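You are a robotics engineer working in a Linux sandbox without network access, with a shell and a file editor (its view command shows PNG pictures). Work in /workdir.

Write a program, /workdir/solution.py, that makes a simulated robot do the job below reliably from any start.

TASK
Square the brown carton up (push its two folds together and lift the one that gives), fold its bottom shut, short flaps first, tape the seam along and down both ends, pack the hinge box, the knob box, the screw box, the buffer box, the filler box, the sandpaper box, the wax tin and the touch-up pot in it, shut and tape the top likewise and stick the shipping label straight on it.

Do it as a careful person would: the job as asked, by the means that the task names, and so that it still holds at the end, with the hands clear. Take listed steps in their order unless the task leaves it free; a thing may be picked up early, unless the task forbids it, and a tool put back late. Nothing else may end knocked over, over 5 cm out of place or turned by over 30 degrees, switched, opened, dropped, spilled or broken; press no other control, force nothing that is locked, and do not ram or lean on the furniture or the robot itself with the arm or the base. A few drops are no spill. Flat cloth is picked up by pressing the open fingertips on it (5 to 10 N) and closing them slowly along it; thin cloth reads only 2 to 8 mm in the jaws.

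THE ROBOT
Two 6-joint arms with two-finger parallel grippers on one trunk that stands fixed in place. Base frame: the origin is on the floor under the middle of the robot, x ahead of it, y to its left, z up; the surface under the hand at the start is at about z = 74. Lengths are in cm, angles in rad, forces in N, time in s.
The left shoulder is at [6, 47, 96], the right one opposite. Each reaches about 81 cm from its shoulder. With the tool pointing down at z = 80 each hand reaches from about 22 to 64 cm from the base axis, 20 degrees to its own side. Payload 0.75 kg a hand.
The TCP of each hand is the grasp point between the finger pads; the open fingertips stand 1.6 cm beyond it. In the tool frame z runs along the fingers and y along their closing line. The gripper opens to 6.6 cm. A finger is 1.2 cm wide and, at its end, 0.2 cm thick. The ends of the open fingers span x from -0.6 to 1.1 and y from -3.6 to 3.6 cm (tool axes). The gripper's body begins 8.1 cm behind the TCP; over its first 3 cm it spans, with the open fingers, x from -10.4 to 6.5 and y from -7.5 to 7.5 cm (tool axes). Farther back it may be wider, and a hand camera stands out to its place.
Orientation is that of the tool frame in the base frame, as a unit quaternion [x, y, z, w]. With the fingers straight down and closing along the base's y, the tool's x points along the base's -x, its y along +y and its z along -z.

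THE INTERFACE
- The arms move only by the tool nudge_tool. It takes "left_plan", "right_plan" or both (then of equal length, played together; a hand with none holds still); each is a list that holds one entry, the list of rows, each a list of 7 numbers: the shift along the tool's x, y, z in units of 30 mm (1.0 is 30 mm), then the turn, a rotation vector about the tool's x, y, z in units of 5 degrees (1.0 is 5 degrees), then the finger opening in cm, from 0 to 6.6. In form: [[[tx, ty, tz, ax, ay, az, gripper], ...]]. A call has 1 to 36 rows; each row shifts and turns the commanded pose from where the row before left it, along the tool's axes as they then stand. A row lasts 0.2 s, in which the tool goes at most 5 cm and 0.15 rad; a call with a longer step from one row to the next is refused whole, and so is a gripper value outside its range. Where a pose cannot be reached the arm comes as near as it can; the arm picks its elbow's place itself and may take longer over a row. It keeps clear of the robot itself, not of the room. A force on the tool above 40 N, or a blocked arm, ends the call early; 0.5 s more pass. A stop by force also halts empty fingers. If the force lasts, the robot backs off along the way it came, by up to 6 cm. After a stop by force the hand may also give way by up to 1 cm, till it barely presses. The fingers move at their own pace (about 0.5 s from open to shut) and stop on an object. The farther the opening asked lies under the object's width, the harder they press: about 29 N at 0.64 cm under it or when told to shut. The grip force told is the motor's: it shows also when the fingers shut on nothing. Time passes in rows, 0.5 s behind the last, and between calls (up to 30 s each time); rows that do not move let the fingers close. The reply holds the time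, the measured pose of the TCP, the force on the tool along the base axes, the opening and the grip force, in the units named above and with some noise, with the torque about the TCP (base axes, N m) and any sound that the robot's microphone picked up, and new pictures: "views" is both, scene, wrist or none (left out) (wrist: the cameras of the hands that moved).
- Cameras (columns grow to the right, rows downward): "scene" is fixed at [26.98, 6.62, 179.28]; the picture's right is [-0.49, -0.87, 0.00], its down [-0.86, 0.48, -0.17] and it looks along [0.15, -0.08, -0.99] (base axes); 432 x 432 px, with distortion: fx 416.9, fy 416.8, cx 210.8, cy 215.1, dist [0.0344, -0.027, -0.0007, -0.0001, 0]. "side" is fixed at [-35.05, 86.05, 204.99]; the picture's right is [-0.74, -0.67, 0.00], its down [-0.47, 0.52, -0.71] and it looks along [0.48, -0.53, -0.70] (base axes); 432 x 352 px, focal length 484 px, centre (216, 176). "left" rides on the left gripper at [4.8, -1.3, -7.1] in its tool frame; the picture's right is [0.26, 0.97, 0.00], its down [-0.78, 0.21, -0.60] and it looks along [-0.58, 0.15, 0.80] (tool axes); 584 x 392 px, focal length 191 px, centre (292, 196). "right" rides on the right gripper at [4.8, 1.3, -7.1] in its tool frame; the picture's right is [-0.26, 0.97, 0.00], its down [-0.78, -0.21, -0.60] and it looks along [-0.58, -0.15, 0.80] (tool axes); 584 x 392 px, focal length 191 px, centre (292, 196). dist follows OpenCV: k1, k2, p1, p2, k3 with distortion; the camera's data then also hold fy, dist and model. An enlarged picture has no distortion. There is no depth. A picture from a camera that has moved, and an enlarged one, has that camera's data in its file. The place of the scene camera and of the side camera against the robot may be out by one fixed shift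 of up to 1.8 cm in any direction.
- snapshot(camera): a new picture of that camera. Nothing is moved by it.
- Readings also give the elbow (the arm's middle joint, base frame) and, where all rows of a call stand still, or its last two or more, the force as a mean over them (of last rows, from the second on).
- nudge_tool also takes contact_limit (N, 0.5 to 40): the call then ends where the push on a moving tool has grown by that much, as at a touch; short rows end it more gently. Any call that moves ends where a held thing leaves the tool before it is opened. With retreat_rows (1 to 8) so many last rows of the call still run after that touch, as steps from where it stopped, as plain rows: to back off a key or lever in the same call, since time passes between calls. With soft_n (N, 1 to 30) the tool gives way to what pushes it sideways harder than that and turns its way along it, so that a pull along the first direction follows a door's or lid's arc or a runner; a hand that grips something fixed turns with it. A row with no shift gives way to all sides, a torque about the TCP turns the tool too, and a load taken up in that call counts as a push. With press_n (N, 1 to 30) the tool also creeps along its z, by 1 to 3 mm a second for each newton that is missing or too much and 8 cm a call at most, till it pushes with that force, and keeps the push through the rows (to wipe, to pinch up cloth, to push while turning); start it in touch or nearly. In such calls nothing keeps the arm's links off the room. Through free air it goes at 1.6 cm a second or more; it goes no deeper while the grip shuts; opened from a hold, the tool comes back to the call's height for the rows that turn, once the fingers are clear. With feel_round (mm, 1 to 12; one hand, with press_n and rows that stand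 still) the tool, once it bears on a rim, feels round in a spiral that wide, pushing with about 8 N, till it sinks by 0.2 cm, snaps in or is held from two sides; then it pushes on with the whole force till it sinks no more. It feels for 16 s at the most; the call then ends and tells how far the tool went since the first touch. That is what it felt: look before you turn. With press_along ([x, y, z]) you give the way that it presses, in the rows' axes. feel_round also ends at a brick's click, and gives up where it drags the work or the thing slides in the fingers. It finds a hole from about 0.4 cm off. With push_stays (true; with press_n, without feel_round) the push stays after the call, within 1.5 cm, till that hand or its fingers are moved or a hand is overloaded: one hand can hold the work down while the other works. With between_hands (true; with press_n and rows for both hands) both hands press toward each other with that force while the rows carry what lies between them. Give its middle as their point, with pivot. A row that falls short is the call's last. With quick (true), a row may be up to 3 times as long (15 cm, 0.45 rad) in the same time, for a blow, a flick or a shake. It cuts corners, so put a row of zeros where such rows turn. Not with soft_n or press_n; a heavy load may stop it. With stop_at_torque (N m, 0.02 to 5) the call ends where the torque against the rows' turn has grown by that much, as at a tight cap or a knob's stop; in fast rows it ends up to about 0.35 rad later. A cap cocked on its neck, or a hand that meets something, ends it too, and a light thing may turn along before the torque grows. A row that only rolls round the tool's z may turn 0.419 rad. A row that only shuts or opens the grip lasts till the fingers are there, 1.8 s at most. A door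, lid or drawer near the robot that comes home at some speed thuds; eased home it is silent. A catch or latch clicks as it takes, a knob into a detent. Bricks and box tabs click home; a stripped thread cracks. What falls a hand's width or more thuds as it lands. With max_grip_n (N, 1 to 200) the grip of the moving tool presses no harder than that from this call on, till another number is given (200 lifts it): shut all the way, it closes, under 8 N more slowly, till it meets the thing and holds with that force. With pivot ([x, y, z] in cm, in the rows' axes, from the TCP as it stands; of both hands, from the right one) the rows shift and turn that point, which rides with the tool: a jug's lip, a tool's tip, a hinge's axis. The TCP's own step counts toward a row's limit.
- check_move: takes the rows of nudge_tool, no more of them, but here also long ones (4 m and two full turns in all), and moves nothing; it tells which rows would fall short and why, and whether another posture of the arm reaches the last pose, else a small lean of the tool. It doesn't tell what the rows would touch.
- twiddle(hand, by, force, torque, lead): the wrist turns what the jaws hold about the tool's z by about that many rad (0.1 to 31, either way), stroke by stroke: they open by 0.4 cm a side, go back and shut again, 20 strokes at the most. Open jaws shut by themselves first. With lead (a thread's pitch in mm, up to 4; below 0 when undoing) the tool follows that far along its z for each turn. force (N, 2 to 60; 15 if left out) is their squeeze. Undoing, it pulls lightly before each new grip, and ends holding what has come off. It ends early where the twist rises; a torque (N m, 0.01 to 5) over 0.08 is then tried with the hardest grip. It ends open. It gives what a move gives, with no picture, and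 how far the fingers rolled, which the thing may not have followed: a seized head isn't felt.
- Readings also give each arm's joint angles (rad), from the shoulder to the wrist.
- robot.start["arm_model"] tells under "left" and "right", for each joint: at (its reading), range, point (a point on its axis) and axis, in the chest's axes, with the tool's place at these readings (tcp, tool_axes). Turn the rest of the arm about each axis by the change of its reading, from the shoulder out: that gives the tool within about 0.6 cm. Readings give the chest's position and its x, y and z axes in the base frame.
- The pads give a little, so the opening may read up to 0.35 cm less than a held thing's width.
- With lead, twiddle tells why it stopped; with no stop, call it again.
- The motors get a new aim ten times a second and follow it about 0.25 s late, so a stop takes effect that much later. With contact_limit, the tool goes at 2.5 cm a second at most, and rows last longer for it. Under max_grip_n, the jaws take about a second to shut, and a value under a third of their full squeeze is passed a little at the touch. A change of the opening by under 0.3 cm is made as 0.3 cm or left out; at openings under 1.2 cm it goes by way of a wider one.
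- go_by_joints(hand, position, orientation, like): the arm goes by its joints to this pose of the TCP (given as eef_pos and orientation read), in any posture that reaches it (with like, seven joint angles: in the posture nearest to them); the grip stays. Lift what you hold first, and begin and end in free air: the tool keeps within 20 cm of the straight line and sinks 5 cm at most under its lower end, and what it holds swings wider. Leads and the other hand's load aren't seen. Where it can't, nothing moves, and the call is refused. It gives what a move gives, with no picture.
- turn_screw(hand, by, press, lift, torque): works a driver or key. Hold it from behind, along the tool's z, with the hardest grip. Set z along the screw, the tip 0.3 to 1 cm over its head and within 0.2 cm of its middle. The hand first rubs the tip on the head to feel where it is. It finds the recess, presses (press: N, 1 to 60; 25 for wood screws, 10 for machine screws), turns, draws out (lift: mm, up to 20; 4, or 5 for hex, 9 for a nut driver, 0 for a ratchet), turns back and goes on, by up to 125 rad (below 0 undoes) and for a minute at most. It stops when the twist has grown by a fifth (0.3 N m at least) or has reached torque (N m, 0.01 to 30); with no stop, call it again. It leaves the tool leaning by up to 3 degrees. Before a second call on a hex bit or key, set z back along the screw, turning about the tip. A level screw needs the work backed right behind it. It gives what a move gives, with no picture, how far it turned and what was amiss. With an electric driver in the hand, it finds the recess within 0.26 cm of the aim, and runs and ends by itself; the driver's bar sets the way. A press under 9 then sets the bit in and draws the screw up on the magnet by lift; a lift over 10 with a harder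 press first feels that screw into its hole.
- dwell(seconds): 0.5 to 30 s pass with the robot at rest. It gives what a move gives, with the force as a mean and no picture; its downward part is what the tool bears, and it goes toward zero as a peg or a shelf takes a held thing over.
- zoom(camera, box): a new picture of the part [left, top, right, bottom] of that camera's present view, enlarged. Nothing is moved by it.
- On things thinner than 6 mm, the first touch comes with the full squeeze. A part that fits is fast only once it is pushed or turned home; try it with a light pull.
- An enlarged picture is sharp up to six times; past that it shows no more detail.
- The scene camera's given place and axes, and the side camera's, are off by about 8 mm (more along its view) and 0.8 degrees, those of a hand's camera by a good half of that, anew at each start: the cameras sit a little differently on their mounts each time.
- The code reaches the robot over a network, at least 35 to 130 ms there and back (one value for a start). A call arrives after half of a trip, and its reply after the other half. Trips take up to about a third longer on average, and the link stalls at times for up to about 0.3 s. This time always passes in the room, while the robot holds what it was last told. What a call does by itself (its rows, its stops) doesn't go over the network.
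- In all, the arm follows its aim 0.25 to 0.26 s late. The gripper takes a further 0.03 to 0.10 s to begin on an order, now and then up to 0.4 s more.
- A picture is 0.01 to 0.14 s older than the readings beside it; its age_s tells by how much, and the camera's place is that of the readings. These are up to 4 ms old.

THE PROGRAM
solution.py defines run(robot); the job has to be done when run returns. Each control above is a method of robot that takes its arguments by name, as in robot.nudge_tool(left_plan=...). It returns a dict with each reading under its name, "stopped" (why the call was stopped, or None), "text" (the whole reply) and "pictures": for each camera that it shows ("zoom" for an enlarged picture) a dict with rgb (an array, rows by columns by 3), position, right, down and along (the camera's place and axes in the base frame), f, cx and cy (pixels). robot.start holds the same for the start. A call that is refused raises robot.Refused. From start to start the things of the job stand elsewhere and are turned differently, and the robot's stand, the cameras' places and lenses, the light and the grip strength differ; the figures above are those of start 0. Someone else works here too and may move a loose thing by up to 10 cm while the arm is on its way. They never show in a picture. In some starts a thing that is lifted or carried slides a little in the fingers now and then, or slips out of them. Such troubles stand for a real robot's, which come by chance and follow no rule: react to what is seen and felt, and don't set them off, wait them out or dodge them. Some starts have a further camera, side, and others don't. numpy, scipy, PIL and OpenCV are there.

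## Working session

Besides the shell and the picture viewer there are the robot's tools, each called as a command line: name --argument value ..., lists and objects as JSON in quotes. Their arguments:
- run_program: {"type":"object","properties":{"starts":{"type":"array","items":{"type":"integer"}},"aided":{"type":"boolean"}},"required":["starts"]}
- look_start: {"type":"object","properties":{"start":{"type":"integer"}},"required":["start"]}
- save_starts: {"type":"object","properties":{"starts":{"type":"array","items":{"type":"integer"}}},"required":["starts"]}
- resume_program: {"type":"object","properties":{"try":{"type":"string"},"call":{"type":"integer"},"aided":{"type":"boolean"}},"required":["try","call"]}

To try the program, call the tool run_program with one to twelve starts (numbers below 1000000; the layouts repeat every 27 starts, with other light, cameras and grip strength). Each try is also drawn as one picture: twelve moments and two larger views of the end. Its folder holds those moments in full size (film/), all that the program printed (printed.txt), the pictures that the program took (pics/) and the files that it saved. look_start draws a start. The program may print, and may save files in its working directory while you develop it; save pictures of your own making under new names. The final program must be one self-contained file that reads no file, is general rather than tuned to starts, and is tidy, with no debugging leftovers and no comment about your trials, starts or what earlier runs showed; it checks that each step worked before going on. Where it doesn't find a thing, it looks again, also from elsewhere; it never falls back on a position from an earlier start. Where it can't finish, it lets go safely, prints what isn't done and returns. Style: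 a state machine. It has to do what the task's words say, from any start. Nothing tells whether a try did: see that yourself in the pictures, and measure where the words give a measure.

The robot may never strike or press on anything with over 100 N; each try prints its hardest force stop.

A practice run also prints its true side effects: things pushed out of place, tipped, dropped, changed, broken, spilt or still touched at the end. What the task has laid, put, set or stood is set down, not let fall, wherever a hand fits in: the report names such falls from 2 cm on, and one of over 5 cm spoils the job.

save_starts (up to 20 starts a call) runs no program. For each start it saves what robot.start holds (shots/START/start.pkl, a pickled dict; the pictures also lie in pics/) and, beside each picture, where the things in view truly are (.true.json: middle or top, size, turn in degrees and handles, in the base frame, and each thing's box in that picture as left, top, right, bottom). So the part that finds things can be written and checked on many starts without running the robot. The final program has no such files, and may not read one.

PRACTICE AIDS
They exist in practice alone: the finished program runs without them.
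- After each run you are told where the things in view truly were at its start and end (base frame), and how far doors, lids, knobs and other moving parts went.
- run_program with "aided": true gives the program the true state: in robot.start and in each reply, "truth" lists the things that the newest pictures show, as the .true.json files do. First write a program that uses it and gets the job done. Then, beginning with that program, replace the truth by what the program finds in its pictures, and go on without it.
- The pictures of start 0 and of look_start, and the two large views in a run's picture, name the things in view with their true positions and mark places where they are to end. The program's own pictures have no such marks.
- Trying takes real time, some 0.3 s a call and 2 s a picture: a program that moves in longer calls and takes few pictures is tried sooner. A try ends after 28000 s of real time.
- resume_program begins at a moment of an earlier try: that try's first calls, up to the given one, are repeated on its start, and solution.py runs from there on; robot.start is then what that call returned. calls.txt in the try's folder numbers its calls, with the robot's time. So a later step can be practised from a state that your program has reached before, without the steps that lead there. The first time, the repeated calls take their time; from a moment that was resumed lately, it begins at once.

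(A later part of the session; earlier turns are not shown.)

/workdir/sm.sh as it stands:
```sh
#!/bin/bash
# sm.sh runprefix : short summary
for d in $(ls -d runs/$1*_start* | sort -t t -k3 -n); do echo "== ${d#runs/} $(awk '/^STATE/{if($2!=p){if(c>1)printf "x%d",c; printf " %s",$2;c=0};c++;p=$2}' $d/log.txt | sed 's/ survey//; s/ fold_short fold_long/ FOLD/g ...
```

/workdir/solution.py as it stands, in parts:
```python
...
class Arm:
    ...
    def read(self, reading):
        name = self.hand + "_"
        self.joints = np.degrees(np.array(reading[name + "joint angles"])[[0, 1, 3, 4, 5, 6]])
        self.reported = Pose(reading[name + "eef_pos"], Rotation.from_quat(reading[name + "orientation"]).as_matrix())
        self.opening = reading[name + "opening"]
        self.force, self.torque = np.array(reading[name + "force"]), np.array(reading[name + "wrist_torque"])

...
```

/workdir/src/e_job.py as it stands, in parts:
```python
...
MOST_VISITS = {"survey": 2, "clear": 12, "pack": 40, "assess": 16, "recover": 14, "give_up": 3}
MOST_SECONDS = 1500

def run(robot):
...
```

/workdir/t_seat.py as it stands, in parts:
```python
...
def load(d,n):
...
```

```bash
cd /workdir; ./sm.sh 099; for d in runs/099_*; do echo $d $(grep -c BEARS $d/log.txt) $(grep "bend:" $d/log.txt | sed -n '1p;4p' | sed 's/.* r \[.*\] e/e/' | cut -c1-32) "|" $(grep "  TAPE" $d/log.txt | awk '{k=$2; if(k!=p) printf " %s:",k; p=k; printf "%s",($6=="RIP"?"R":($5>0?"x":"."))}') $(grep "  TAPE" $d/log.txt | tail -1 | sed 's/.*seat//' | cut -c1-30); done
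```

```text
== 099_start128  clearx2 OPEN square assess stand FOLD fetch_gun tape return_gun | check_seam 253 t 465 | wall 27 91 
== 099_start148  clearx2 OPEN stand FOLD TAPE | turn_over 237 t 433 | wall 87 
== 099_start165  clear OPEN stand FOLD TAPE fetch_gun tape | return_gun 324 t 522 | wall 88 
== 099_start170  clearx2 OPEN stand FOLD TAPE | turn_over 237 t 410 | wall 87 
== 099_start305  clearx2 OPEN stand FOLD TAPE | turn_over 237 t 398 | wall 91 
== 099_start317  clearx2 OPEN square assess stand FOLD fetch_gun tape | return_gun 259 t 469 | wall 26 92 
== 099_start327  clear OPEN stand FOLD TAPE | turn_over 217 t 374 | wall 86 
== 099_start331  clearx2 OPEN stand FOLD TAPE | turn_over 223 t 421 | wall 88 
== 099_start332  clearx2 OPEN stand FOLD fetch_gun tape R assess fetch_gun tape | return_gun 273 t 462 | wall 85 
TROUBLE tape 154 the tape does not stick to the end wall [2305]
== 099_start340  clearx2 OPEN stand FOLD TAPE | turn_over 227 t 397 | wall 91 
== 099_start348  clear OPEN square assess stand FOLD TAPE | turn_over 238 t 428 | wall 25 91 
== 099_start350  clearx2 OPEN stand FOLD TAPE | turn_over 205 t 344 | wall 91 
runs/099_start128 3 e[0.4 -0.2 1.2] F[-5 -6 6] g0.0 e[-0.1 -0. -0.2] F[0 0 -4] g0.0 | N:R..R S:R..RR..R.R.RR..RR.R.R..R F:.R...R [0.06 0.25 1.38 -4.5 ] m0.78
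runs/099_start148 1 e[0.6 -0.3 1.4] F[-7 -8 16] g0.0 e[-0.1 0. -0.3] F[0 0 -5] g0.0 | N:R...RR S:R..R.R.R.R.R.R.R.R.R.R.R F:.RR [0.81 0.18 -11.38 -5.25] m0.8
runs/099_start165 1 e[0.5 -0.3 1.3] F[-6 -11 12] g0. e[0.1 0.1 0.2] F[0 1 -4] g0.0 | N:.xxx...xxRR S:R..R.R.R.R.R.R.R.R.R.R.R F:..R N:.xxxR.R S:R.R.R.R..RR.R.R..R.R.R.R F:...R [1. 0.07 -11. -10.5 ] m0.80 e
runs/099_start170 1 e[0.4 -0.1 1.3] F[5 -2 12] g0.0 e[-0.2 -0.2 -0.3] F[0 0 -4] g0.0 | N:R.R. S:R..R.R.R.R.R.R.R.R.R.R.R F:.RR.R [0.25 0.15 -2.25 -3.75] m0.62
runs/099_start305 1 e[0.4 0.1 1.3] F[-4 -9 9] g0.0 e[-0.1 -0.2 0.1] F[0 0 -4] g0.0 | N:.xRxRx S:.R.R..RR..R.R.R.R.R.R.R.R F:.RRR [0.19 0.05 -4.88 -4.75] m0.64
runs/099_start317 3 e[0.5 0. 1.2] F[-7 -8 6] g0.0 e[0.1 0.1 -0. ] F[-2 0 -5] g0.0 | N:RR.R S:R..R.R.R.R.R.R.R..RR.R.R F:.RR.R [-0.12 0.28 -0.75 -4.25] m0.6
runs/099_start327 1 e[0.6 -0.3 1.3] F[-6 -10 12] g0. e[0.1 -0. 0. ] F[1 1 -4] g0.0 | N:.RRxx S:R..R.R.R.R.R.R.R.R.R.R.R F:R.R [0.56 0.05 -7.62 -7.5 ] m0.64
runs/099_start331 1 e[0.5 -0.2 1.4] F[4 -3 7] g0.0 e[-0.1 -0.1 0. ] F[1 1 -5] g0.0 | N:.RRxR S:R..R.R.R.R.R.R.R.R.R.R.R F:.R.R [0.69 0.08 -3.12 -4.25] m0.56
runs/099_start332 1 e[0.4 -0. 1.1] F[-2 -6 10] g0.0 e[-0. 0. -0.] F[0 1 -4] g0.0 | N:.xxx...xxx.RxRx S:R..R.R.R.R.R.R.R.R.R.R.R F:R...R [0.19 -0.08 -5.12 -13. ] m0.5
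runs/099_start340 1 e[0.5 -0.1 1.4] F[3 -3 12] g0.0 e[0.1 -0.1 -0.1] F[-1 0 -5] g0.0 | N:RR.R S:R..R.R.R.R.R.R..RR.R.R.R F:.R..R [0.69 0.03 -3.38 -3.5 ] m0.58
runs/099_start348 3 e[0.5 -0.2 1.3] F[-4 -9 7] g0.0 e[0. -0. 0.1] F[0 2 -4] g0.0 | N:RR.R S:R..R.R.R.R.R.R.R.R.R.R.R F:.RR.R [-0.12 0.18 0.5 -3.75] m0.52
runs/099_start350 1 e[0.4 -0.2 1.4] F[2 -3 13] g0.0 e[0.2 -0. -0.2] F[1 0 -4] g0.0 | N:R.RR S:R..R.R.R.R.R.R.R.R.R.R.R F:.R...R [0.06 0.08 -9.62 -5. ] m0.72
```

```bash
cd /workdir; for s in 332 165; do echo == $s; grep -E "  TAPE [NF]|STATE tape" runs/099_start$s/log.txt | cut -c3-175; done; grep -m1 "G[0-9]* *$" runs/099_start332/log.txt; sed -n 158,168p src/dev.py | cut -c1-420; for s in 305 327 170; do echo == $s; grep -E "  TAPE N" runs/099_start$s/log.txt | cut -c3-175; done
```

```text
== 332
ATE tape 127 t 266
TAPE N 0 0.0 0.00 - 0 . 0.1,-13.8,-4.8,s9 trim [0.54 0.14 0.66] seat [0. -0.45 8.75 3. ] m0.79 est [-0.13 -13.4 -4.29]
TAPE N 0 0.0 0.40 - 0 . -0.0,-14.0,-5.0,s9 trim [0.6 0.14 0.72] seat [0.06 -0.45 8.88 4.5 ] m0.77 est [-0.14 -13.51 -4.37]
TAPE N 0 0.9 0.40 - 0 . 0.9,-13.9,-5.1,s9 trim [0.63 0.14 0.79] seat [0.19 -0.42 9.12 5.25] m0.80 est [0.81 -13.79 -4.59]
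TAPE N 0 -0.9 0.40 - 0 . -0.7,-13.7,-5.0,s8 trim [0.64 0.14 0.81] seat [0.31 -0.47 8.12 3.25] m0.77 est [-1.37 -13.08 -4.16]
TAPE N 1 0.0 0.00 - 0 . 0.7,-13.8,-3.6,s11 trim [0.63 0.14 0.74] seat [0.5 -0.42 11. 3.75] m0.74 est [0.76 -13.93 -3.22]
TAPE N 2 0.0 0.00 - 0 . 0.2,-13.8,-2.5,s12 trim [0.58 0.14 0.69] seat [0.44 -0.42 12.38 3.75] m0.73 est [0.57 -14.04 -2.02]
TAPE N 3 0.0 0.00 - 0 . 0.2,-13.8,-1.8,s12 trim [0.58 0.14 0.71] seat [0.5 -0.42 12.5 3.75] m0.76 est [-0.05 -13.79 -1.21]
TAPE N 2 0.0 0.40 - 0 . 0.4,-14.0,-3.4,s12 trim [0.62 0.14 0.74] seat [0.5 -0.53 12.5 4.25] m0.76 est [-0.22 -13.25 -2.22]
TAPE N 2 0.9 0.40 - 0 . 1.9,-13.9,-3.3,s14 trim [0.58 0.14 0.72] seat [0.44 -0.48 13.88 4.25] m0.75 est [1.28 -13.48 -2.11]
TAPE N 2 -0.9 0.40 - 0 . -0.1,-13.9,-3.6,s15 trim [0.58 0.14 0.74] seat [0.38 -0.5 14.75 3.25] m0.74 est [-0.69 -13.13 -2.02]
ATE tape 185 t 363
TAPE N 0 0.0 0.00 - 0 . -0.0,-13.8,-4.3,s5 trim [0.56 -0.22 0.88] seat [-0.19 -0.2 5.12 0. ] m0.85 est [-0.22 -12.85 -3.84]
TAPE N 0 0.0 0.40 RIP 1 . -0.1,-13.8,-4.4,s4 trim [0.66 -0.22 0.92] seat [-0.25 -0.23 4.5 1. ] m0.84 est [-0.48 -12.65 -3.65]
TAPE N 1 0.0 0.40 - 1 . 0.4,-13.9,-3.5,s5 trim [0.7 -0.22 0.94] seat [-0.12 -0.23 5. 1.25] m0.83 est [-0.1 -12.73 -2.86]
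TAPE N 2 0.0 0.40 RIP 2 . 0.1,-13.8,-2.5,s5 trim [0.65 -0.22 0.97] seat [-0.12 -0.23 4.75 1.25] m0.83 est [-0.13 -12.75 -1.78]
TAPE N 3 0.0 0.40 - 2 . 0.2,-13.8,-1.5,s5 trim [0.71 -0.22 1.02] seat [0.12 -0.18 5.25 1.25] m0.84 est [-0.19 -12.9 -1.07]
TAPE F 0 0.0 0.00 RIP 15 . -2.2,13.6,-2.3,s-4 trim [0.22 -0.5 0.89] seat [0.19 0.02 -4.12 -10.5 ] m0.63 est [-1.06 14.86 -2.78]
TAPE F 1 0.0 0.00 - 15 . -0.2,13.6,-3.0,s-5 trim [0.16 -0.57 0.82] seat [0.19 -0.05 -4.62 -10.5 ] m0.42 est [0.8 14.64 -3.28]
TAPE F 2 0.0 0.00 - 15 . 0.3,13.5,-4.0,s-3 trim [0.11 -0.62 0.77] seat [0.19 -0.03 -2.88 -10.75] m0.48 est [1.83 14.53 -4.07]
TAPE F 3 0.0 0.00 - 15 . -0.4,13.5,-5.3,s-2 trim [0.12 -0.74 0.78] seat [0.19 -0. -2.12 -11. ] m0.43 est [1.59 14.46 -5.28]
TAPE F 2 0.0 0.40 RIP 16 . -1.0,13.6,-4.8,s-5 trim [0.1 -0.8 0.76] seat [0.19 -0.08 -5.12 -13. ] m0.53 est [0.66 14.72 -4.97]
== 165
ATE tape 113 t 239
TAPE N 0 0.0 0.00 - 0 . 0.3,-13.9,-4.7,s3 trim [0.48 0.02 0.92] seat [0.06 -0.1 2.62 0.25] m0.89 est [-0.41 -12.87 -3.91]
TAPE N 0 0.0 0.40 - 0 . 0.6,-13.9,-4.9,s3 trim [0.53 0.02 0.97] seat [0.19 -0.07 2.88 2.75] m0.89 est [-0.13 -13.03 -4.21]
TAPE N 0 0.9 0.40 - 0 . 1.5,-13.9,-4.6,s4 trim [0.52 0.02 0.94] seat [0.44 -0.15 3.62 4. ] m0.89 est [1.05 -13.29 -4.32]
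TAPE N 0 -0.9 0.40 - 0 . -0.3,-13.8,-4.5,s3 trim [0.51 0.02 0.93] seat [0.44 -0.07 2.88 2. ] m0.89 est [-1.18 -12.96 -3.85]
TAPE N 1 0.0 0.00 - 0 . 0.5,-13.9,-3.2,s4 trim [0.55 0.02 0.92] seat [0.69 0. 3.88 0.5 ] m0.88 est [0.06 -13.28 -2.86]
TAPE N 2 0.0 0.00 - 0 . 0.4,-14.0,-2.3,s4 trim [0.53 0.02 1.01] seat [0.69 -0.07 3.88 1. ] m0.88 est [-0.07 -13.23 -1.87]
TAPE N 3 0.0 0.00 - 0 . 0.1,-13.8,-1.0,s4 trim [0.61 0.02 1.01] seat [0.75 -0.05 3.75 0.5 ] m0.87 est [-0.39 -13.11 -0.66]
TAPE N 2 0.0 0.40 - 0 . 0.2,-13.8,-2.6,s4 trim [0.59 0.02 1.01] seat [0.75 -0.15 3.75 3.5 ] m0.88 est [-0.15 -13.07 -2.04]
TAPE N 2 0.9 0.40 - 0 . 1.1,-13.9,-2.6,s4 trim [0.56 0.02 1.03] seat [0.94 -0.1 4.12 3.25] m0.88 est [0.87 -13.3 -2.25]
TAPE N 2 -0.9 0.40 RIP 1 . -0.7,-13.8,-2.5,s4 trim [0.6 0.02 1.05] seat [0.94 -0.07 3.88 1.25] m0.85 est [-1.2 -12.87 -1.79]
TAPE N 3 -0.9 0.40 RIP 2 . -0.1,-14.0,-1.8,s4 trim [0.61 0.02 1.07] seat [0.94 -0.07 4.38 1.25] m0.86 est [-0.97 -12.74 -0.76]
TAPE F 0 -0.2 0.00 - 14 . -0.8,13.5,-2.5,s1 trim [-0.12 -0.31 0.81] seat [1.56 -0.05 0.62 -9.25] m0.65 est [0.64 13.89 -2.2 ]
TAPE F 1 -0.2 0.00 - 14 . -1.0,13.4,-3.3,s-0 trim [-0.15 -0.57 0.76] seat [1.56 -0.05 -0.38 -9.75] m0.63 est [0.58 14.05 -3.13]
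TAPE F 2 -0.2 0.00 RIP 15 BROKEN -0.8,13.5,-4.3,s-1 trim [-0.14 -0.83 0.76] seat [1.56 0. -0.88 -10. ] m0.61 est [0.67 14. -4.17]
ATE tape 231 t 409
TAPE N 0 0.0 0.00 - 0 . -0.1,-13.8,-4.0,s0 trim [0.52 0.19 1.03] seat [-0.25 -0.02 0. 1. ] m0.91 est [-0.69 -13.38 -3.81]
TAPE N 0 0.0 0.40 - 0 . 0.3,-13.8,-4.4,s1 trim [0.53 0.19 1.04] seat [-0.06 -0.05 0.62 4.5 ] m0.93 est [-0.01 -13.52 -4.36]
TAPE N 0 0.9 0.40 - 0 . 1.0,-13.9,-4.4,s2 trim [0.62 0.19 1.08] seat [0.19 0.05 1.62 5. ] m0.92 est [0.96 -13.89 -4.67]
TAPE N 0 -0.9 0.40 - 0 . -1.0,-13.9,-4.3,s1 trim [0.63 0.19 1.12] seat [0.19 -0.02 1.38 4.5 ] m0.92 est [-1.04 -13.63 -4.29]
TAPE N 1 0.0 0.00 RIP 1 . -0.1,-14.0,-3.0,s1 trim [0.62 0.19 1.07] seat [0.44 0.03 1.38 2.5 ] m0.91 est [-0.14 -13.79 -3.05]
TAPE N 2 0.0 0.00 - 1 . 0.0,-13.9,-1.7,s2 trim [0.63 0.19 1.03] seat [0.44 0.03 1.88 2. ] m0.90 est [-0.03 -13.85 -1.82]
TAPE N 3 0.0 0.00 RIP 2 . -0.2,-13.9,-0.7,s2 trim [0.59 0.19 0.98] seat [0.44 0.08 1.62 2. ] m0.90 est [-0.2 -13.8 -0.74]
TAPE F 0 0.0 0.00 - 14 . 0.8,12.7,0.5,s-12 trim [-0.09 -0.12 0.42] seat [0.5 0.1 -12. -1. ] m0.80 est [0.56 12.7 0.47]
TAPE F 1 0.0 0.00 - 14 . 0.4,13.1,-2.2,s-12 trim [-0.08 -0.26 0.7 ] seat [0.75 0.18 -11.5 -3.5 ] m0.79 est [0.77 12.96 -2.12]
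TAPE F 2 0.0 0.00 - 14 . 0.1,13.3,-3.0,s-11 trim [-0.04 -0.54 0.81] seat [0.75 0.15 -11. -4. ] m0.77 est [0.73 12.9 -2.94]
TAPE F 1 0.0 0.40 RIP 15 . -0.8,13.4,-3.9,s-11 trim [-0.09 -1.6 0.97] seat [1. 0.07 -11. -10.5 ] m0.80 est [0.84 12.8 -3.77]
14 43 pick:2054 l [32.2 22.6 81.7] e[0.2 0.1 0. ] F[0 -1 -5] g4.8 G20
        r=(cm%2==0) and (stretch is not SEAM or cm>0) or stretch is SEAM and cm==23; r=r if stretch is not FAR_END else cm%2==1; s.lengths+=r; s.silent*=not r; s.down=cm*(stretch is FAR_END); return r
    if j.robot.truth and TRUE_ROLLER and (stretch is not SEAM or cm in(0,6,12,18,23) or s.silent>1):
        t=j.true('tape gun',0); c=j.true('brown carton',400)
        if t and c:
            G=j.arms[RIGHT].pose@s.hanging.inv(); d=unit(np.array(t['centre'])-t['handles'][0]); z=unit(G.R[:,2]-d*(d@G.R[:,2])); T=Pose(t['centre'],axes(z,turn(z,-10.36)@d))
            yaw=j.carton.values[2]; yaw+=wrap(c['yaw']+90-yaw,180); C=Pose(c['centre'],rz(yaw))@Pose((-WIDE if j.carton.stance==UPRIGHT else WIDE,0,HIGH)); o=C.inv()@(T@ROLLER)
            a=C.R.T@T.R[:,0]; o='%.1f,%.1f,%.1f,s%.0f'%(*o,s.seat[2])
    say('  TAPE','NSF'[[stretch is x for x in(NEAR_END,SEAM,FAR_END)].index(True)],'%g'%cm,'%.1f'%s.aside,'%.2f'%s.deeper,'RIP' if r else '-',s.lengths,snap or '.',o or '.','trim',s.trim,'seat',s.seat,'m%.2f'%j.held[1],'est',s.roller(held_gun(*s.seat))); return r
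Taping.press=press
TRUE_ROLLER=False
class DryJob(DevJob):
== 305
TAPE N 0 0.0 0.00 - 0 . 0.2,-13.8,-3.7,s2 trim [0.3 0.09 0.86] seat [0.19 -0.05 1.88 -0.5 ] m0.91 est [-0.21 -12.68 -3.79]
TAPE N 0 0.0 0.40 - 0 . 0.1,-13.6,-3.5,s2 trim [0.36 0.09 0.92] seat [0.19 -0.08 2.12 0.5 ] m0.91 est [-0.14 -12.7 -3.72]
TAPE N 0 0.9 0.40 RIP 1 . 1.3,-13.8,-3.6,s2 trim [0.38 0.09 0.98] seat [0.12 -0.05 2. 0.5 ] m0.91 est [0.74 -12.65 -3.64]
TAPE N 1 0.9 0.40 - 1 . 1.0,-13.6,-2.6,s2 trim [0.5 0.09 1.01] seat [0.12 -0.03 2. 0.75] m0.91 est [0.53 -12.74 -2.7 ]
TAPE N 2 0.9 0.40 RIP 2 . 1.0,-13.6,-1.6,s2 trim [0.56 0.09 1.05] seat [0.12 -0.03 2.25 0.75] m0.90 est [0.69 -12.75 -1.7 ]
TAPE N 3 0.9 0.40 - 2 . 1.0,-13.6,-0.5,s3 trim [0.57 0.09 1.09] seat [0.19 -0.03 2.62 1.25] m0.91 est [0.81 -12.84 -0.85]
== 327
TAPE N 0 0.0 0.00 - 0 . 0.1,-13.8,-3.9,s2 trim [0.44 0.06 0.88] seat [-0.19 0. 2.38 1. ] m0.91 est [-0.35 -13.32 -3.91]
TAPE N 0 0.0 0.40 RIP 1 . 0.3,-13.8,-4.2,s2 trim [0.51 0.06 0.9 ] seat [-0.06 -0.08 2.12 3.5 ] m0.91 est [-0.33 -13.27 -4.18]
TAPE N 1 0.0 0.40 RIP 2 . 0.3,-14.0,-3.5,s2 trim [0.57 0.06 0.98] seat [0.06 -0.03 2.38 3.5 ] m0.91 est [-0.21 -13.31 -3.35]
TAPE N 2 0.0 0.40 - 2 . 0.4,-13.7,-2.2,s2 trim [0.58 0.06 0.96] seat [0.19 -0. 2.38 3.5 ] m0.91 est [-0.17 -13.32 -2.18]
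TAPE N 3 0.0 0.40 - 2 . 0.1,-13.8,-1.2,s2 trim [0.65 0.06 0.96] seat [0.31 -0. 2.12 3.5 ] m0.90 est [-0.45 -13.29 -1.19]
== 170
TAPE N 0 0.0 0.00 RIP 1 . 0.0,-13.8,-3.8,s3 trim [0.43 0.05 0.88] seat [0.19 -0.03 2.62 0.75] m0.91 est [-0.4 -13.53 -3.84]
TAPE N 1 0.0 0.00 - 1 . 0.2,-13.8,-2.8,s3 trim [0.47 0.05 1.01] seat [0.19 -0.07 2.88 0.75] m0.91 est [-0.15 -13.43 -2.88]
TAPE N 2 0.0 0.00 RIP 2 . 0.1,-13.7,-1.6,s3 trim [0.52 0.05 1.07] seat [0.19 -0.05 2.88 0.75] m0.90 est [-0.24 -13.43 -1.76]
TAPE N 3 0.0 0.00 - 2 . 0.3,-13.8,-0.5,s3 trim [0.45 0.05 1.09] seat [0.12 -0.05 3. 0.75] m0.91 est [-0.01 -13.43 -0.61]
```

```bash
cd /workdir; sed -i 's/^MOST_SECONDS = 1500/MOST_SECONDS = 1600/' src/e_job.py; cat src/[a-e]_*.py > solution.py; python3 -m pyflakes solution.py 2>&1 | head; python3 -m py_compile solution.py; grep -n "#" solution.py | cut -c1-110; grep -n "open(\|pickle\|truth" solution.py; awk 'length>140' solution.py | wc -l; python3 - <<'E'
import re,pickle,glob
s=open('/workdir/solution.py').read()
for n in set(re.findall(r'^\s*(?:def|class) (\w+)',s,re.M))|set(re.findall(r'^([A-Z_]+)\b',s,re.M)):
    if len(re.findall(r'\b'+n+r'\b',s))<2: print('unused',n)
st=pickle.load(open(sorted(glob.glob('/workdir/shots/*/start.pkl'))[0],'rb')); print(st['clock'])
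exec(s)
class R:
    start=st
    class Refused(Exception): pass
    def nudge_tool(s,**k): raise s.Refused('no')
run(R())
E
```

```text
python3.13: No module named pyflakes
29:# ---------------------------------------------------------------- geometry
135:# ---------------------------------------------------------------- kinematics (joint angles in degrees)
197:# ---------------------------------------------------------------- motion
398:# ---------------------------------------------------------------- shapes
559:# ---------------------------------------------------------------- pictures
712:# ---------------------------------------------------------------- fitting outlines
898:# ---------------------------------------------------------------- things
1006:# ---------------------------------------------------------------- rating ways
1122:# ---------------------------------------------------------------- looking
1159:# ---------------------------------------------------------------- squaring and standing up
1320:# ---------------------------------------------------------------- flaps and tape
1348:# The stretches aim off the seam by as much as the arm and the gun yield to the push; `give` is how far t
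1349:# should stay behind its goal when the roller presses hard enough.
1385:# ---------------------------------------------------------------- turning over
1407:# ---------------------------------------------------------------- goods
1411:# The flat goods go to the ends, under the short flaps; the rest is stacked in the middle, clear of the f
1548:# ---------------------------------------------------------------- the label
1624:# ---------------------------------------------------------------- hands and eyes
1911:# ---------------------------------------------------------------- the job
0
unused __matmul__
unused run
unused __add__
0.0
0 s: survey
survey: no
0 s: recover
0 s: survey
survey: no
0 s: recover
0 s: give_up
Not done: squaring the carton, shutting the bottom, taping the bottom, turning the carton over, packing, shutting the top, taping the top, labelling
```

```bash
cd /workdir; cat src/[a-e]_*.py | cmp - solution.py && echo same; wc solution.py; python -m py_compile solution.py && echo ok
```

```text
same
  2618  15344 124823 solution.py
ok
```

run_program --starts '[1010,1015,1000,1001,1003,1004,1006,1008,1009,1011,1016,1020]'

```text
start 1010: the program ran to its end; ended at 1051 s after 586 calls; force stops 0; side effects: none; picture: runs/100_start1010/film.png
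truly, at the start (base frame, cm): brown carton middle [42.6, 4.7, 74.2], turned -88.0 degrees; hinge box middle [26.6, 24.3, 75.8], turned -88.0 degrees; brown carton inside top [38.2, 4.5, 82.8], turned -88.0 degrees; knob box middle [33.9, 36.0, 76.0], turned 8.0 degrees; screw box middle [62.1, 8.3, 75.4], turned -28.0 degrees; buffer box middle [55.3, 30.8, 75.1], turned 7.0 degrees; filler box middle [62.3, 19.4, 75.1], turned 105.0 degrees; sandpaper box middle [44.9, 36.6, 75.2], turned 89.0 degrees; wax tin middle [36.8, 26.5, 75.3], turned -178.0 degrees; touch-up pot middle [48.7, 23.0, 76.0], turned -41.0 degrees; shipping label middle [63.1, -15.3, 81.5], turned -116.0 degrees; end rail middle [39.0, 52.5, 84.3], turned -90.0 degrees; middle rail middle [45.5, 52.5, 84.3], turned -90.0 degrees; brown carton back bottom flap middle [33.9, -12.6, 75.2], turned to 0.0 degrees (shut 90.0, open 0.0); brown carton front bottom flap middle [33.3, 4.3, 74.2], turned to 0.0 degrees (shut 90.0, open 0.0); brown carton back wall middle [43.2, -12.3, 75.2], turned to 178.0 degrees (shut 90.0, open 0.0)
truly, at the end (base frame, cm): brown carton middle [44.5, 8.8, 79.2], turned -36.0 degrees; hinge box middle [41.6, 4.6, 76.1], turned 146.0 degrees; brown carton inside top [39.5, 1.8, 74.8], turned -36.0 degrees; knob box middle [36.6, -1.1, 76.3], turned -125.0 degrees; screw box middle [36.6, -1.0, 79.7], turned -35.0 degrees; buffer box middle [34.1, 9.3, 75.8], turned 142.0 degrees; filler box middle [30.6, 3.2, 75.8], turned -36.0 degrees; sandpaper box middle [48.3, 0.2, 76.0], turned -37.0 degrees; wax tin middle [44.6, -6.2, 76.0], turned -49.0 degrees; touch-up pot middle [40.9, 4.7, 79.9], turned -76.0 degrees; shipping label middle [42.5, 4.3, 84.5],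 turned -128.0 degrees; end rail middle [39.0, 52.5, 84.3], turned -90.0 degrees; middle rail middle [45.5, 52.5, 84.3], turned -90.0 degrees; brown carton left top flap middle [33.2, 6.4, 83.9], turned to 90.0 degrees (shut 90.0, open 0.0); pin hinge middle [30.5, 49.7, 76.0], turned -90.0 degrees; red tape gun middle [43.9, -34.3, 76.9], turned 2.0 degrees
truly, parts that move: brown carton back bottom flap turns from 90 (shut) to 0 (open) degrees: 0 at the start, -2.6 to 90.7 on the way, 90 at the end; brown carton front bottom flap turns from 90 (shut) to 0 (open) degrees: 0 at the start, -1.4 to 90.4 on the way, 90 at the end; brown carton back wall turns from 90 (shut) to 0 (open) degrees: 178 at the start, 45 to 178 on the way, 90.6 at the end; brown carton left bottom flap turns from 90 (shut) to 0 (open) degrees: 0 at the start, -1.2 to 172 on the way, 89.8 at the end; brown carton left wall turns from 90 (shut) to 0 (open) degrees: 2 at the start, 2 to 90.1 on the way, 89.4 at the end; brown carton right wall turns from 90 (shut) to 0 (open) degrees: 2 at the start, 2 to 135 on the way, 89.3 at the end; brown carton left top flap turns from 90 (shut) to 0 (open) degrees: 0 at the start, 0 to 143.9 on the way, 90 at the end; brown carton front top flap turns from 90 (shut) to 0 (open) degrees: 0 at the start, -0.5 to 90.3 on the way, 90.3 at the end
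0 s: survey
20 s: clear
64 s: clear
64 s: open_up
114 s: assess
123 s: stand
159 s: fold_short
198 s: fold_long
230 s: fetch_gun
247 s: tape
343 s: return_gun
360 s: check_seam
370 s: turn_over
426 s: pack
464 s: pack
494 s: pack
529 s: pack
562 s: pack
589 s: pack
627 s: pack
652 s: pack
680 s: pack
689 s: fold_short
741 s: fold_long
776 s: fetch_gun
792 s: tape
885 s: return_gun
902 s: check_seam
912 s: take_label
944 s: take_label
971 s: take_label
994 s: lay_label
1018 s: press_label
1048 s: finish
The carton is packed, sealed and labelled.

start 1015: the program ran to its end; ended at 1689 s after 916 calls; force stops 2, the hardest at 40 N; side effects: none; picture: runs/100_start1015/film.png
truly, at the start (base frame, cm): brown carton middle [41.0, 6.5, 74.2], turned -90.0 degrees; hinge box middle [37.0, 22.6, 75.8], turned 178.0 degrees; brown carton inside top [36.5, 6.5, 82.8], turned -90.0 degrees; knob box middle [37.1, 32.0, 76.0], turned 6.0 degrees; screw box middle [62.1, 19.1, 75.4], turned -79.0 degrees; buffer box middle [48.1, 25.7, 75.1], turned -146.0 degrees; filler box middle [59.9, 10.2, 75.1], turned 68.0 degrees; sandpaper box middle [44.3, 43.3, 75.2], turned -147.0 degrees; wax tin middle [61.0, 30.0, 75.3], turned -62.0 degrees; touch-up pot middle [58.3, 44.8, 76.0], turned 82.0 degrees; shipping label middle [65.5, -18.0, 81.5], turned -90.0 degrees; end rail middle [39.0, 52.5, 84.3], turned -90.0 degrees; middle rail middle [45.5, 52.5, 84.3], turned -90.0 degrees; brown carton back bottom flap middle [31.6, -10.5, 75.2], turned to 0.0 degrees (shut 90.0, open 0.0); brown carton front bottom flap middle [31.6, 6.5, 74.2], turned to 0.0 degrees (shut 90.0, open 0.0); brown carton left bottom flap middle [32.0, 10.0, 74.9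], turned to 0.0 degrees (shut 90.0, open 0.0)
truly, at the end (base frame, cm): brown carton middle [41.0, -0.9, 79.2], turned -33.0 degrees; hinge box middle [38.1, -5.5, 76.1], turned -33.0 degrees; brown carton inside top [36.3, -8.1, 74.8], turned -33.0 degrees; knob box middle [34.1, -11.6, 76.3], turned -124.0 degrees; screw box middle [33.7, -12.2, 79.7], turned -40.0 degrees; buffer box middle [30.9, -1.0, 75.8], turned 148.0 degrees; filler box middle [28.0, -6.7, 75.8], turned -36.0 degrees; sandpaper box middle [45.2, -9.4, 76.0], turned 142.0 degrees; wax tin middle [41.3, -16.1, 76.0], turned -142.0 degrees; touch-up pot middle [37.7, -5.3, 79.9], turned -44.0 degrees; shipping label middle [65.5, -18.0, 81.5], turned -90.0 degrees; brown carton back top flap middle [33.3, -12.5, 87.0], turned to 52.1 degrees (shut 90.0, open 0.0); end rail middle [39.0, 52.5, 84.3], turned -90.0 degrees; brown carton back wall middle [31.5, -15.4, 79.2], turned to 90.0 degrees (shut 90.0, open 0.0); brown carton right top flap middle [42.8, -12.5, 84.1], turned to 87.6 degrees (shut 90.0, open 0.0); middle rail middle [45.5, 52.5, 84.3], turned -90.0 degrees
truly, parts that move: brown carton back bottom flap turns from 90 (shut) to 0 (open) degrees: 0 at the start, -2.5 to 91.2 on the way, 90.2 at the end; brown carton front bottom flap turns from 90 (shut) to 0 (open) degrees: 0 at the start, -1.4 to 91.1 on the way, 90.3 at the end; brown carton left bottom flap turns from 90 (shut) to 0 (open) degrees: 0 at the start, 0 to 172 on the way, 89.7 at the end; brown carton right bottom flap turns from 90 (shut) to 0 (open) degrees: -0 at the start, -0 to 172 on the way, 89.7 at the end; brown carton left wall turns from 90 (shut) to 0 (open) degrees: 2 at the start, 2 to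 91.5 on the way, 90 at the end; brown carton back wall turns from 90 (shut) to 0 (open) degrees: 178 at the start, 45.1 to 178 on the way, 90 at the end; brown carton left top flap turns from 90 (shut) to 0 (open) degrees: 0 at the start, 0 to 143.8 on the way, 87.6 at the end; brown carton front top flap turns from 90 (shut) to 0 (open) degrees: 0 at the start, -0.9 to 90.3 on the way, 53.1 at the end
0 s: survey
21 s: clear
89 s: clear
89 s: open_up
140 s: assess
150 s: stand
185 s: fold_short
225 s: fold_long
258 s: fetch_gun
278 s: tape
tape: the tape does not stick
399 s: recover
437 s: assess
447 s: fetch_gun
464 s: tape
tape: right hand out of reach, approached as far as the arm can: row 5 (row 5: the arm is stretched; short by 0.8 cm and 0.0 rad)
504 s: recover
532 s: assess
542 s: fetch_gun
562 s: tape
tape: stopped in row 4 (right hand): the force on the tool passed its limit at 40 N (the readings are from after the stop); the commanded pose is now the measured one
645 s: recover
677 s: assess
687 s: fetch_gun
fetch_gun: stopped in row 9 (right hand): the held thing left the tool; the commanded pose is now the measured one
704 s: recover
717 s: assess
727 s: fetch_gun
744 s: tape
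tape: right hand out of reach, approached as far as the arm can: row 4 (row 4: the arm is stretched; short by 0.5 cm and 0.0 rad)
774 s: recover
802 s: assess
812 s: fetch_gun
fetch_gun: the fingers missed the tape gun
830 s: recover
843 s: assess
853 s: fetch_gun
872 s: tape
tape: the tape does not stick to the end wall
912 s: recover
941 s: assess
951 s: fetch_gun
971 s: tape
1092 s: return_gun
1109 s: check_seam
1121 s: turn_over
turn_over: right hand out of reach, approached as far as the arm can: row 1 (row 1: joint 2 at its end (1 is at the shoulder); short by 1.2 cm and 0.0 rad)
1134 s: recover
1150 s: assess
1160 s: turn_over
turn_over: right hand out of reach, approached as far as the arm can: row 3 (row 3: joint 2 at its end (1 is at the shoulder); short by 1.9 cm and 0.0 rad)
1175 s: recover
1192 s: assess
1202 s: turn_over
1261 s: pack
1305 s: pack
1343 s: pack
1382 s: pack
1410 s: pack
1446 s: pack
1486 s: pack
pack: the fingers missed the screw box
1495 s: recover
1502 s: assess
1512 s: pack
1552 s: pack
1585 s: pack
1594 s: fold_short
1646 s: fold_long
1682 s: give_up
Not done: taping the top, labelling

start 1000: the program ran to its end; ended at 1013 s after 539 calls; force stops 0; side effects: none; picture: runs/100_start1000/film.png
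truly, at the start (base frame, cm): brown carton middle [41.0, -3.5, 74.2], turned -90.0 degrees; hinge box middle [53.2, 28.5, 75.8], turned -135.0 degrees; brown carton inside top [36.5, -3.5, 82.8], turned -90.0 degrees; knob box middle [30.6, 30.6, 76.0], turned 10.0 degrees; screw box middle [56.7, 14.4, 75.4], turned 150.0 degrees; buffer box middle [44.0, 25.9, 75.1], turned 17.0 degrees; filler box middle [35.1, 19.7, 75.1], turned 167.0 degrees; sandpaper box middle [65.5, 31.8, 75.2], turned 60.0 degrees; wax tin middle [64.8, 9.2, 75.3], turned -169.0 degrees; touch-up pot middle [44.4, 33.7, 76.0], turned 79.0 degrees; shipping label middle [65.5, -28.0, 81.5], turned -90.0 degrees; end rail middle [39.0, 42.5, 84.3], turned -90.0 degrees; brown carton front bottom flap middle [31.6, -3.5, 74.2], turned to 0.0 degrees (shut 90.0, open 0.0); brown carton left bottom flap middle [32.0, 0.0, 74.9], turned to 0.0 degrees (shut 90.0, open 0.0); brown carton back bottom flap middle [31.6, -20.5, 75.2], turned to 0.0 degrees (shut 90.0, open 0.0); brown carton left wall middle [41.0, 0.0, 74.9], turned to 2.0 degrees (shut 90.0, open 0.0)
truly, at the end (base frame, cm): brown carton middle [41.4, -1.8, 79.2], turned -36.0 degrees; hinge box middle [38.6, -6.0, 76.1], turned 146.0 degrees; brown carton inside top [36.4, -8.9, 74.8], turned -36.0 degrees; knob box middle [34.1, -11.9, 76.3], turned -127.0 degrees; screw box middle [34.0, -11.6, 79.7], turned 143.0 degrees; buffer box middle [31.9, -1.1, 75.8], turned 143.0 degrees; filler box middle [28.6, -7.2, 75.8], turned 141.0 degrees; sandpaper box middle [45.6, -10.4, 76.0], turned -31.0 degrees; wax tin middle [42.0, -17.6, 76.0], turned 172.0 degrees; touch-up pot middle [38.7, -6.0, 79.9], turned -46.0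 degrees; shipping label middle [38.7, -5.7, 84.6], turned -123.0 degrees; end rail middle [39.0, 42.5, 84.3], turned -90.0 degrees; middle rail middle [45.5, 42.5, 84.3], turned -90.0 degrees; brown carton back top flap middle [34.1, -12.6, 84.3], turned to 89.8 degrees (shut 90.0, open 0.0); pin hinge middle [30.5, 39.7, 76.0], turned -90.0 degrees; brown carton back wall middle [31.6, -16.1, 79.2], turned to 91.1 degrees (shut 90.0, open 0.0)
truly, parts that move: brown carton front bottom flap turns from 90 (shut) to 0 (open) degrees: 0 at the start, 0 to 90.6 on the way, 90 at the end; brown carton left bottom flap turns from 90 (shut) to 0 (open) degrees: 0 at the start, 0 to 172 on the way, 89.7 at the end; brown carton back bottom flap turns from 90 (shut) to 0 (open) degrees: 0 at the start, -2.5 to 90.7 on the way, 90.3 at the end; brown carton left wall turns from 90 (shut) to 0 (open) degrees: 2 at the start, 2 to 90.4 on the way, 88.9 at the end; brown carton right bottom flap turns from 90 (shut) to 0 (open) degrees: -0 at the start, -0 to 172 on the way, 89.8 at the end; brown carton back wall turns from 90 (shut) to 0 (open) degrees: 178 at the start, 45 to 178 on the way, 91.1 at the end; brown carton right top flap turns from 90 (shut) to 0 (open) degrees: -0 at the start, -0 to 140.9 on the way, 90 at the end; brown carton back top flap turns from 90 (shut) to 0 (open) degrees: 0 at the start, 0 to 90.3 on the way, 89.8 at the end
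0 s: survey
20 s: clear
37 s: clear
37 s: open_up
87 s: assess
97 s: stand
128 s: fold_short
171 s: fold_long
204 s: fetch_gun
225 s: tape
327 s: return_gun
348 s: check_seam
362 s: turn_over
418 s: pack
447 s: pack
481 s: pack
512 s: pack
551 s: pack
581 s: pack
619 s: pack
644 s: pack
681 s: pack
690 s: fold_short
741 s: fold_long
776 s: fetch_gun
798 s: tape
898 s: return_gun
919 s: check_seam
934 s: take_label
954 s: lay_label
976 s: press_label
1005 s: finish
The carton is packed, sealed and labelled.

start 1001: the program ran to its end; ended at 1124 s after 615 calls; force stops 0; side effects: none; picture: runs/100_start1001/film.png
truly, at the start (base frame, cm): brown carton middle [41.0, -3.5, 74.2], turned -90.0 degrees; hinge box middle [37.1, 13.9, 75.8], turned -92.0 degrees; brown carton inside top [36.5, -3.5, 82.8], turned -90.0 degrees; knob box middle [27.5, 25.7, 76.0], turned 158.0 degrees; screw box middle [65.2, 21.4, 75.4], turned -83.0 degrees; buffer box middle [35.7, 29.5, 75.1], turned -169.0 degrees; filler box middle [52.3, 16.1, 75.1], turned -78.0 degrees; sandpaper box middle [47.8, 30.5, 75.2], turned -45.0 degrees; wax tin middle [61.5, -5.5, 75.3], turned -15.0 degrees; touch-up pot middle [36.5, 22.1, 76.0], turned -11.0 degrees; shipping label middle [65.5, -28.0, 81.5], turned -90.0 degrees; middle rail middle [45.5, 42.5, 84.3], turned -90.0 degrees; end rail middle [39.0, 42.5, 84.3], turned -90.0 degrees; end rail middle [52.0, 42.5, 84.3], turned -90.0 degrees; brown carton front bottom flap middle [31.6, -3.5, 74.2], turned to 0.0 degrees (shut 90.0, open 0.0); brown carton left bottom flap middle [32.0, 0.0, 74.9], turned to 0.0 degrees (shut 90.0, open 0.0)
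truly, at the end (base frame, cm): brown carton middle [41.4, -1.0, 79.2], turned -35.0 degrees; hinge box middle [38.6, -5.3, 76.3], turned 145.0 degrees; brown carton inside top [36.5, -8.1, 74.8], turned -35.0 degrees; knob box middle [34.3, -11.6, 76.3], turned -34.0 degrees; screw box middle [34.8, -11.0, 79.7], turned -35.0 degrees; buffer box middle [31.3, -1.0, 75.8], turned -38.0 degrees; filler box middle [28.0, -7.1, 75.8], turned 142.0 degrees; sandpaper box middle [44.5, -9.5, 76.0], turned 145.0 degrees; wax tin middle [41.1, -16.0, 76.0], turned -97.0 degrees; touch-up pot middle [39.4, -4.6, 80.1], turned -102.0 degrees; shipping label middle [38.4, -5.1, 84.6], turned -123.0 degrees; end rail middle [39.0, 42.5, 84.3], turned -90.0 degrees; middle rail middle [45.5, 42.5, 84.3], turned -90.0 degrees; brown carton back top flap middle [34.1, -11.8, 84.3], turned to 89.8 degrees (shut 90.0, open 0.0); pin hinge middle [30.5, 39.7, 76.0], turned -90.0 degrees; brown carton back wall middle [31.7, -15.4, 79.2], turned to 90.6 degrees (shut 90.0, open 0.0)
truly, parts that move: brown carton front bottom flap turns from 90 (shut) to 0 (open) degrees: 0 at the start, -1.3 to 90.3 on the way, 90 at the end; brown carton left bottom flap turns from 90 (shut) to 0 (open) degrees: 0 at the start, 0 to 172 on the way, 89.7 at the end; brown carton back bottom flap turns from 90 (shut) to 0 (open) degrees: 0 at the start, -2.5 to 90.8 on the way, 90.2 at the end; brown carton back wall turns from 90 (shut) to 0 (open) degrees: 178 at the start, 45 to 178 on the way, 90.6 at the end; brown carton right bottom flap turns from 90 (shut) to 0 (open) degrees: -0 at the start, -0 to 172 on the way, 89.8 at the end; brown carton right wall turns from 90 (shut) to 0 (open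) degrees: 2 at the start, 2 to 135 on the way, 89.4 at the end; brown carton right top flap turns from 90 (shut) to 0 (open) degrees: -0 at the start, -0 to 139.8 on the way, 90 at the end; brown carton back top flap turns from 90 (shut) to 0 (open) degrees: 0 at the start, 0 to 90.3 on the way, 89.8 at the end
0 s: survey
21 s: clear
121 s: clear
121 s: open_up
170 s: assess
179 s: stand
213 s: fold_short
252 s: fold_long
284 s: fetch_gun
307 s: tape
405 s: return_gun
428 s: check_seam
442 s: turn_over
499 s: pack
536 s: pack
564 s: pack
599 s: pack
658 s: pack
688 s: pack
714 s: pack
743 s: pack
760 s: pack
789 s: pack
798 s: fold_short
851 s: fold_long
886 s: fetch_gun
907 s: tape
1011 s: return_gun
1032 s: check_seam
1046 s: take_label
1066 s: lay_label
1088 s: press_label
1116 s: finish
The carton is packed, sealed and labelled.

start 1003: the program ran to its end; ended at 1123 s after 619 calls; force stops 0; side effects: none; picture: runs/100_start1003/film.png
truly, at the start (base frame, cm): brown carton middle [35.8, -15.6, 74.2], turned -90.0 degrees; hinge box middle [34.7, 16.6, 75.8], turned 121.0 degrees; brown carton inside top [31.3, -15.6, 82.8], turned -90.0 degrees; knob box middle [33.5, 3.8, 76.0], turned -55.0 degrees; screw box middle [57.4, -5.9, 75.4], turned -35.0 degrees; buffer box middle [39.5, 24.7, 75.1], turned -2.0 degrees; filler box middle [57.6, -20.7, 75.1], turned 94.0 degrees; sandpaper box middle [48.0, 22.0, 75.2], turned 88.0 degrees; wax tin middle [46.1, 8.0, 75.3], turned -178.0 degrees; touch-up pot middle [54.6, 13.8, 76.0], turned -63.0 degrees; shipping label middle [70.9, -40.3, 81.5], turned -99.0 degrees; end rail middle [39.0, 32.5, 84.3], turned -90.0 degrees; middle rail middle [45.5, 32.5, 84.3], turned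 -90.0 degrees; brown carton back wall middle [35.8, -32.6, 75.2], turned to 178.0 degrees (shut 90.0, open 0.0); brown carton left wall middle [35.8, -12.1, 74.9], turned to 2.0 degrees (shut 90.0, open 0.0); pin hinge middle [30.5, 29.7, 76.0], turned -90.0 degrees
truly, at the end (base frame, cm): brown carton middle [41.8, -2.0, 79.2], turned -37.0 degrees; brown carton inside top [36.6, -8.9, 74.8], turned -37.0 degrees; knob box middle [33.7, -11.7, 76.3], turned 54.0 degrees; screw box middle [31.3, -1.8, 76.1], turned -33.0 degrees; buffer box middle [33.4, -11.6, 79.4], turned 148.0 degrees; filler box middle [28.0, -7.3, 75.8], turned 142.0 degrees; sandpaper box middle [45.0, -10.0, 76.0], turned 139.0 degrees; wax tin middle [41.2, -16.6, 76.0], turned -78.0 degrees; touch-up pot middle [38.6, -6.3, 79.9], turned -98.0 degrees; shipping label middle [39.0, -5.8, 84.5], turned -125.0 degrees; end rail middle [39.0, 32.5, 84.3], turned -90.0 degrees; middle rail middle [45.5, 32.5, 84.3], turned -90.0 degrees; brown carton back top flap middle [34.1, -12.5, 84.3], turned to 89.8 degrees (shut 90.0, open 0.0); pin hinge middle [30.5, 29.7, 76.0], turned -90.0 degrees; pin hinge middle [30.5, 37.3, 76.0], turned -90.0 degrees; end rail middle [52.0, 32.5, 84.3], turned -90.0 degrees
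truly, parts that move: brown carton back wall turns from 90 (shut) to 0 (open) degrees: 178 at the start, 45 to 178 on the way, 90.5 at the end; brown carton left wall turns from 90 (shut) to 0 (open) degrees: 2 at the start, 2 to 93.9 on the way, 89.5 at the end; brown carton left bottom flap turns from 90 (shut) to 0 (open) degrees: 0 at the start, -1.1 to 172 on the way, 89.7 at the end; brown carton front bottom flap turns from 90 (shut) to 0 (open) degrees: 0 at the start, -1.3 to 90.5 on the way, 90 at the end; brown carton right wall turns from 90 (shut) to 0 (open) degrees: 2 at the start, 2 to 135 on the way, 89.5 at the end; brown carton back top flap turns from 90 (shut) to 0 (open) degrees: 0 at the start, 0 to 90.3 on the way, 89.8 at the end; brown carton left top flap turns from 90 (shut) to 0 (open) degrees: 0 at the start, 0 to 137.5 on the way, 90 at the end; brown carton front top flap turns from 90 (shut) to 0 (open) degrees: 0 at the start, 0 to 90.3 on the way, 90.3 at the end
0 s: survey
19 s: clear
96 s: clear
96 s: open_up
148 s: assess
156 s: stand
189 s: fold_short
228 s: fold_long
261 s: fetch_gun
282 s: tape
380 s: return_gun
403 s: check_seam
415 s: turn_over
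471 s: pack
513 s: pack
523 s: pack
548 s: pack
582 s: pack
611 s: pack
638 s: pack
670 s: pack
695 s: pack
728 s: pack
745 s: pack
776 s: pack
794 s: fold_short
851 s: fold_long
886 s: fetch_gun
909 s: tape
1006 s: return_gun
1028 s: check_seam
1040 s: take_label
1063 s: lay_label
1085 s: press_label
1116 s: finish
The carton is packed, sealed and labelled.

start 1004: the program ran to its end; ended at 1139 s after 617 calls; force stops 0; side effects: none; picture: runs/100_start1004/film.png
truly, at the start (base frame, cm): brown carton middle [38.2, -15.1, 74.2], turned -81.0 degrees; hinge box middle [32.6, 6.7, 75.8], turned 67.0 degrees; brown carton inside top [33.8, -15.7, 82.8], turned -81.0 degrees; knob box middle [31.7, 17.4, 76.0], turned -95.0 degrees; screw box middle [42.0, 3.0, 75.4], turned -90.0 degrees; buffer box middle [41.9, 14.5, 75.1], turned 49.0 degrees; filler box middle [49.8, 4.8, 75.1], turned 5.0 degrees; sandpaper box middle [53.0, 18.6, 75.2], turned -65.0 degrees; wax tin middle [64.3, -24.8, 75.3], turned 6.0 degrees; touch-up pot middle [65.4, 27.2, 76.0], turned -12.0 degrees; shipping label middle [68.1, -35.9, 81.5], turned -102.0 degrees; end rail middle [39.0, 32.5, 84.3], turned -90.0 degrees; brown carton back wall middle [40.7, -31.9, 75.2], turned to 178.0 degrees (shut 90.0, open 0.0); brown carton front bottom flap middle [28.9, -16.5, 74.2], turned to 0.0 degrees (shut 90.0, open 0.0); brown carton left wall middle [37.7, -11.6, 74.9], turned to 2.0 degrees (shut 90.0, open 0.0); brown carton left bottom flap middle [28.8, -12.9, 74.9], turned to 0.0 degrees (shut 90.0, open 0.0)
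truly, at the end (base frame, cm): brown carton middle [41.1, -1.6, 79.2], turned -35.0 degrees; hinge box middle [38.5, -5.6, 76.1], turned -34.0 degrees; brown carton inside top [36.1, -8.7, 74.8], turned -35.0 degrees; screw box middle [34.0, -11.4, 79.7], turned -32.0 degrees; filler box middle [27.7, -7.7, 75.8], turned -35.0 degrees; sandpaper box middle [45.0, -9.7, 76.0], turned 135.0 degrees; touch-up pot middle [38.2, -6.0, 79.9], turned -61.0 degrees; shipping label middle [38.4, -5.8, 84.5], turned -123.0 degrees; end rail middle [39.0, 32.5, 84.3], turned -90.0 degrees; middle rail middle [45.5, 32.5, 84.3], turned -90.0 degrees; brown carton back top flap middle [33.8, -12.4, 84.3], turned to 89.8 degrees (shut 90.0, open 0.0); pin hinge middle [30.5, 29.7, 76.0], turned -90.0 degrees; pin hinge middle [30.5, 37.3, 76.0], turned -90.0 degrees; end rail middle [52.0, 32.5, 84.3], turned -90.0 degrees; hinge block middle [30.5, 33.5, 75.0], turned -90.0 degrees; brown carton back wall middle [31.3, -16.0, 79.2], turned to 90.7 degrees (shut 90.0, open 0.0)
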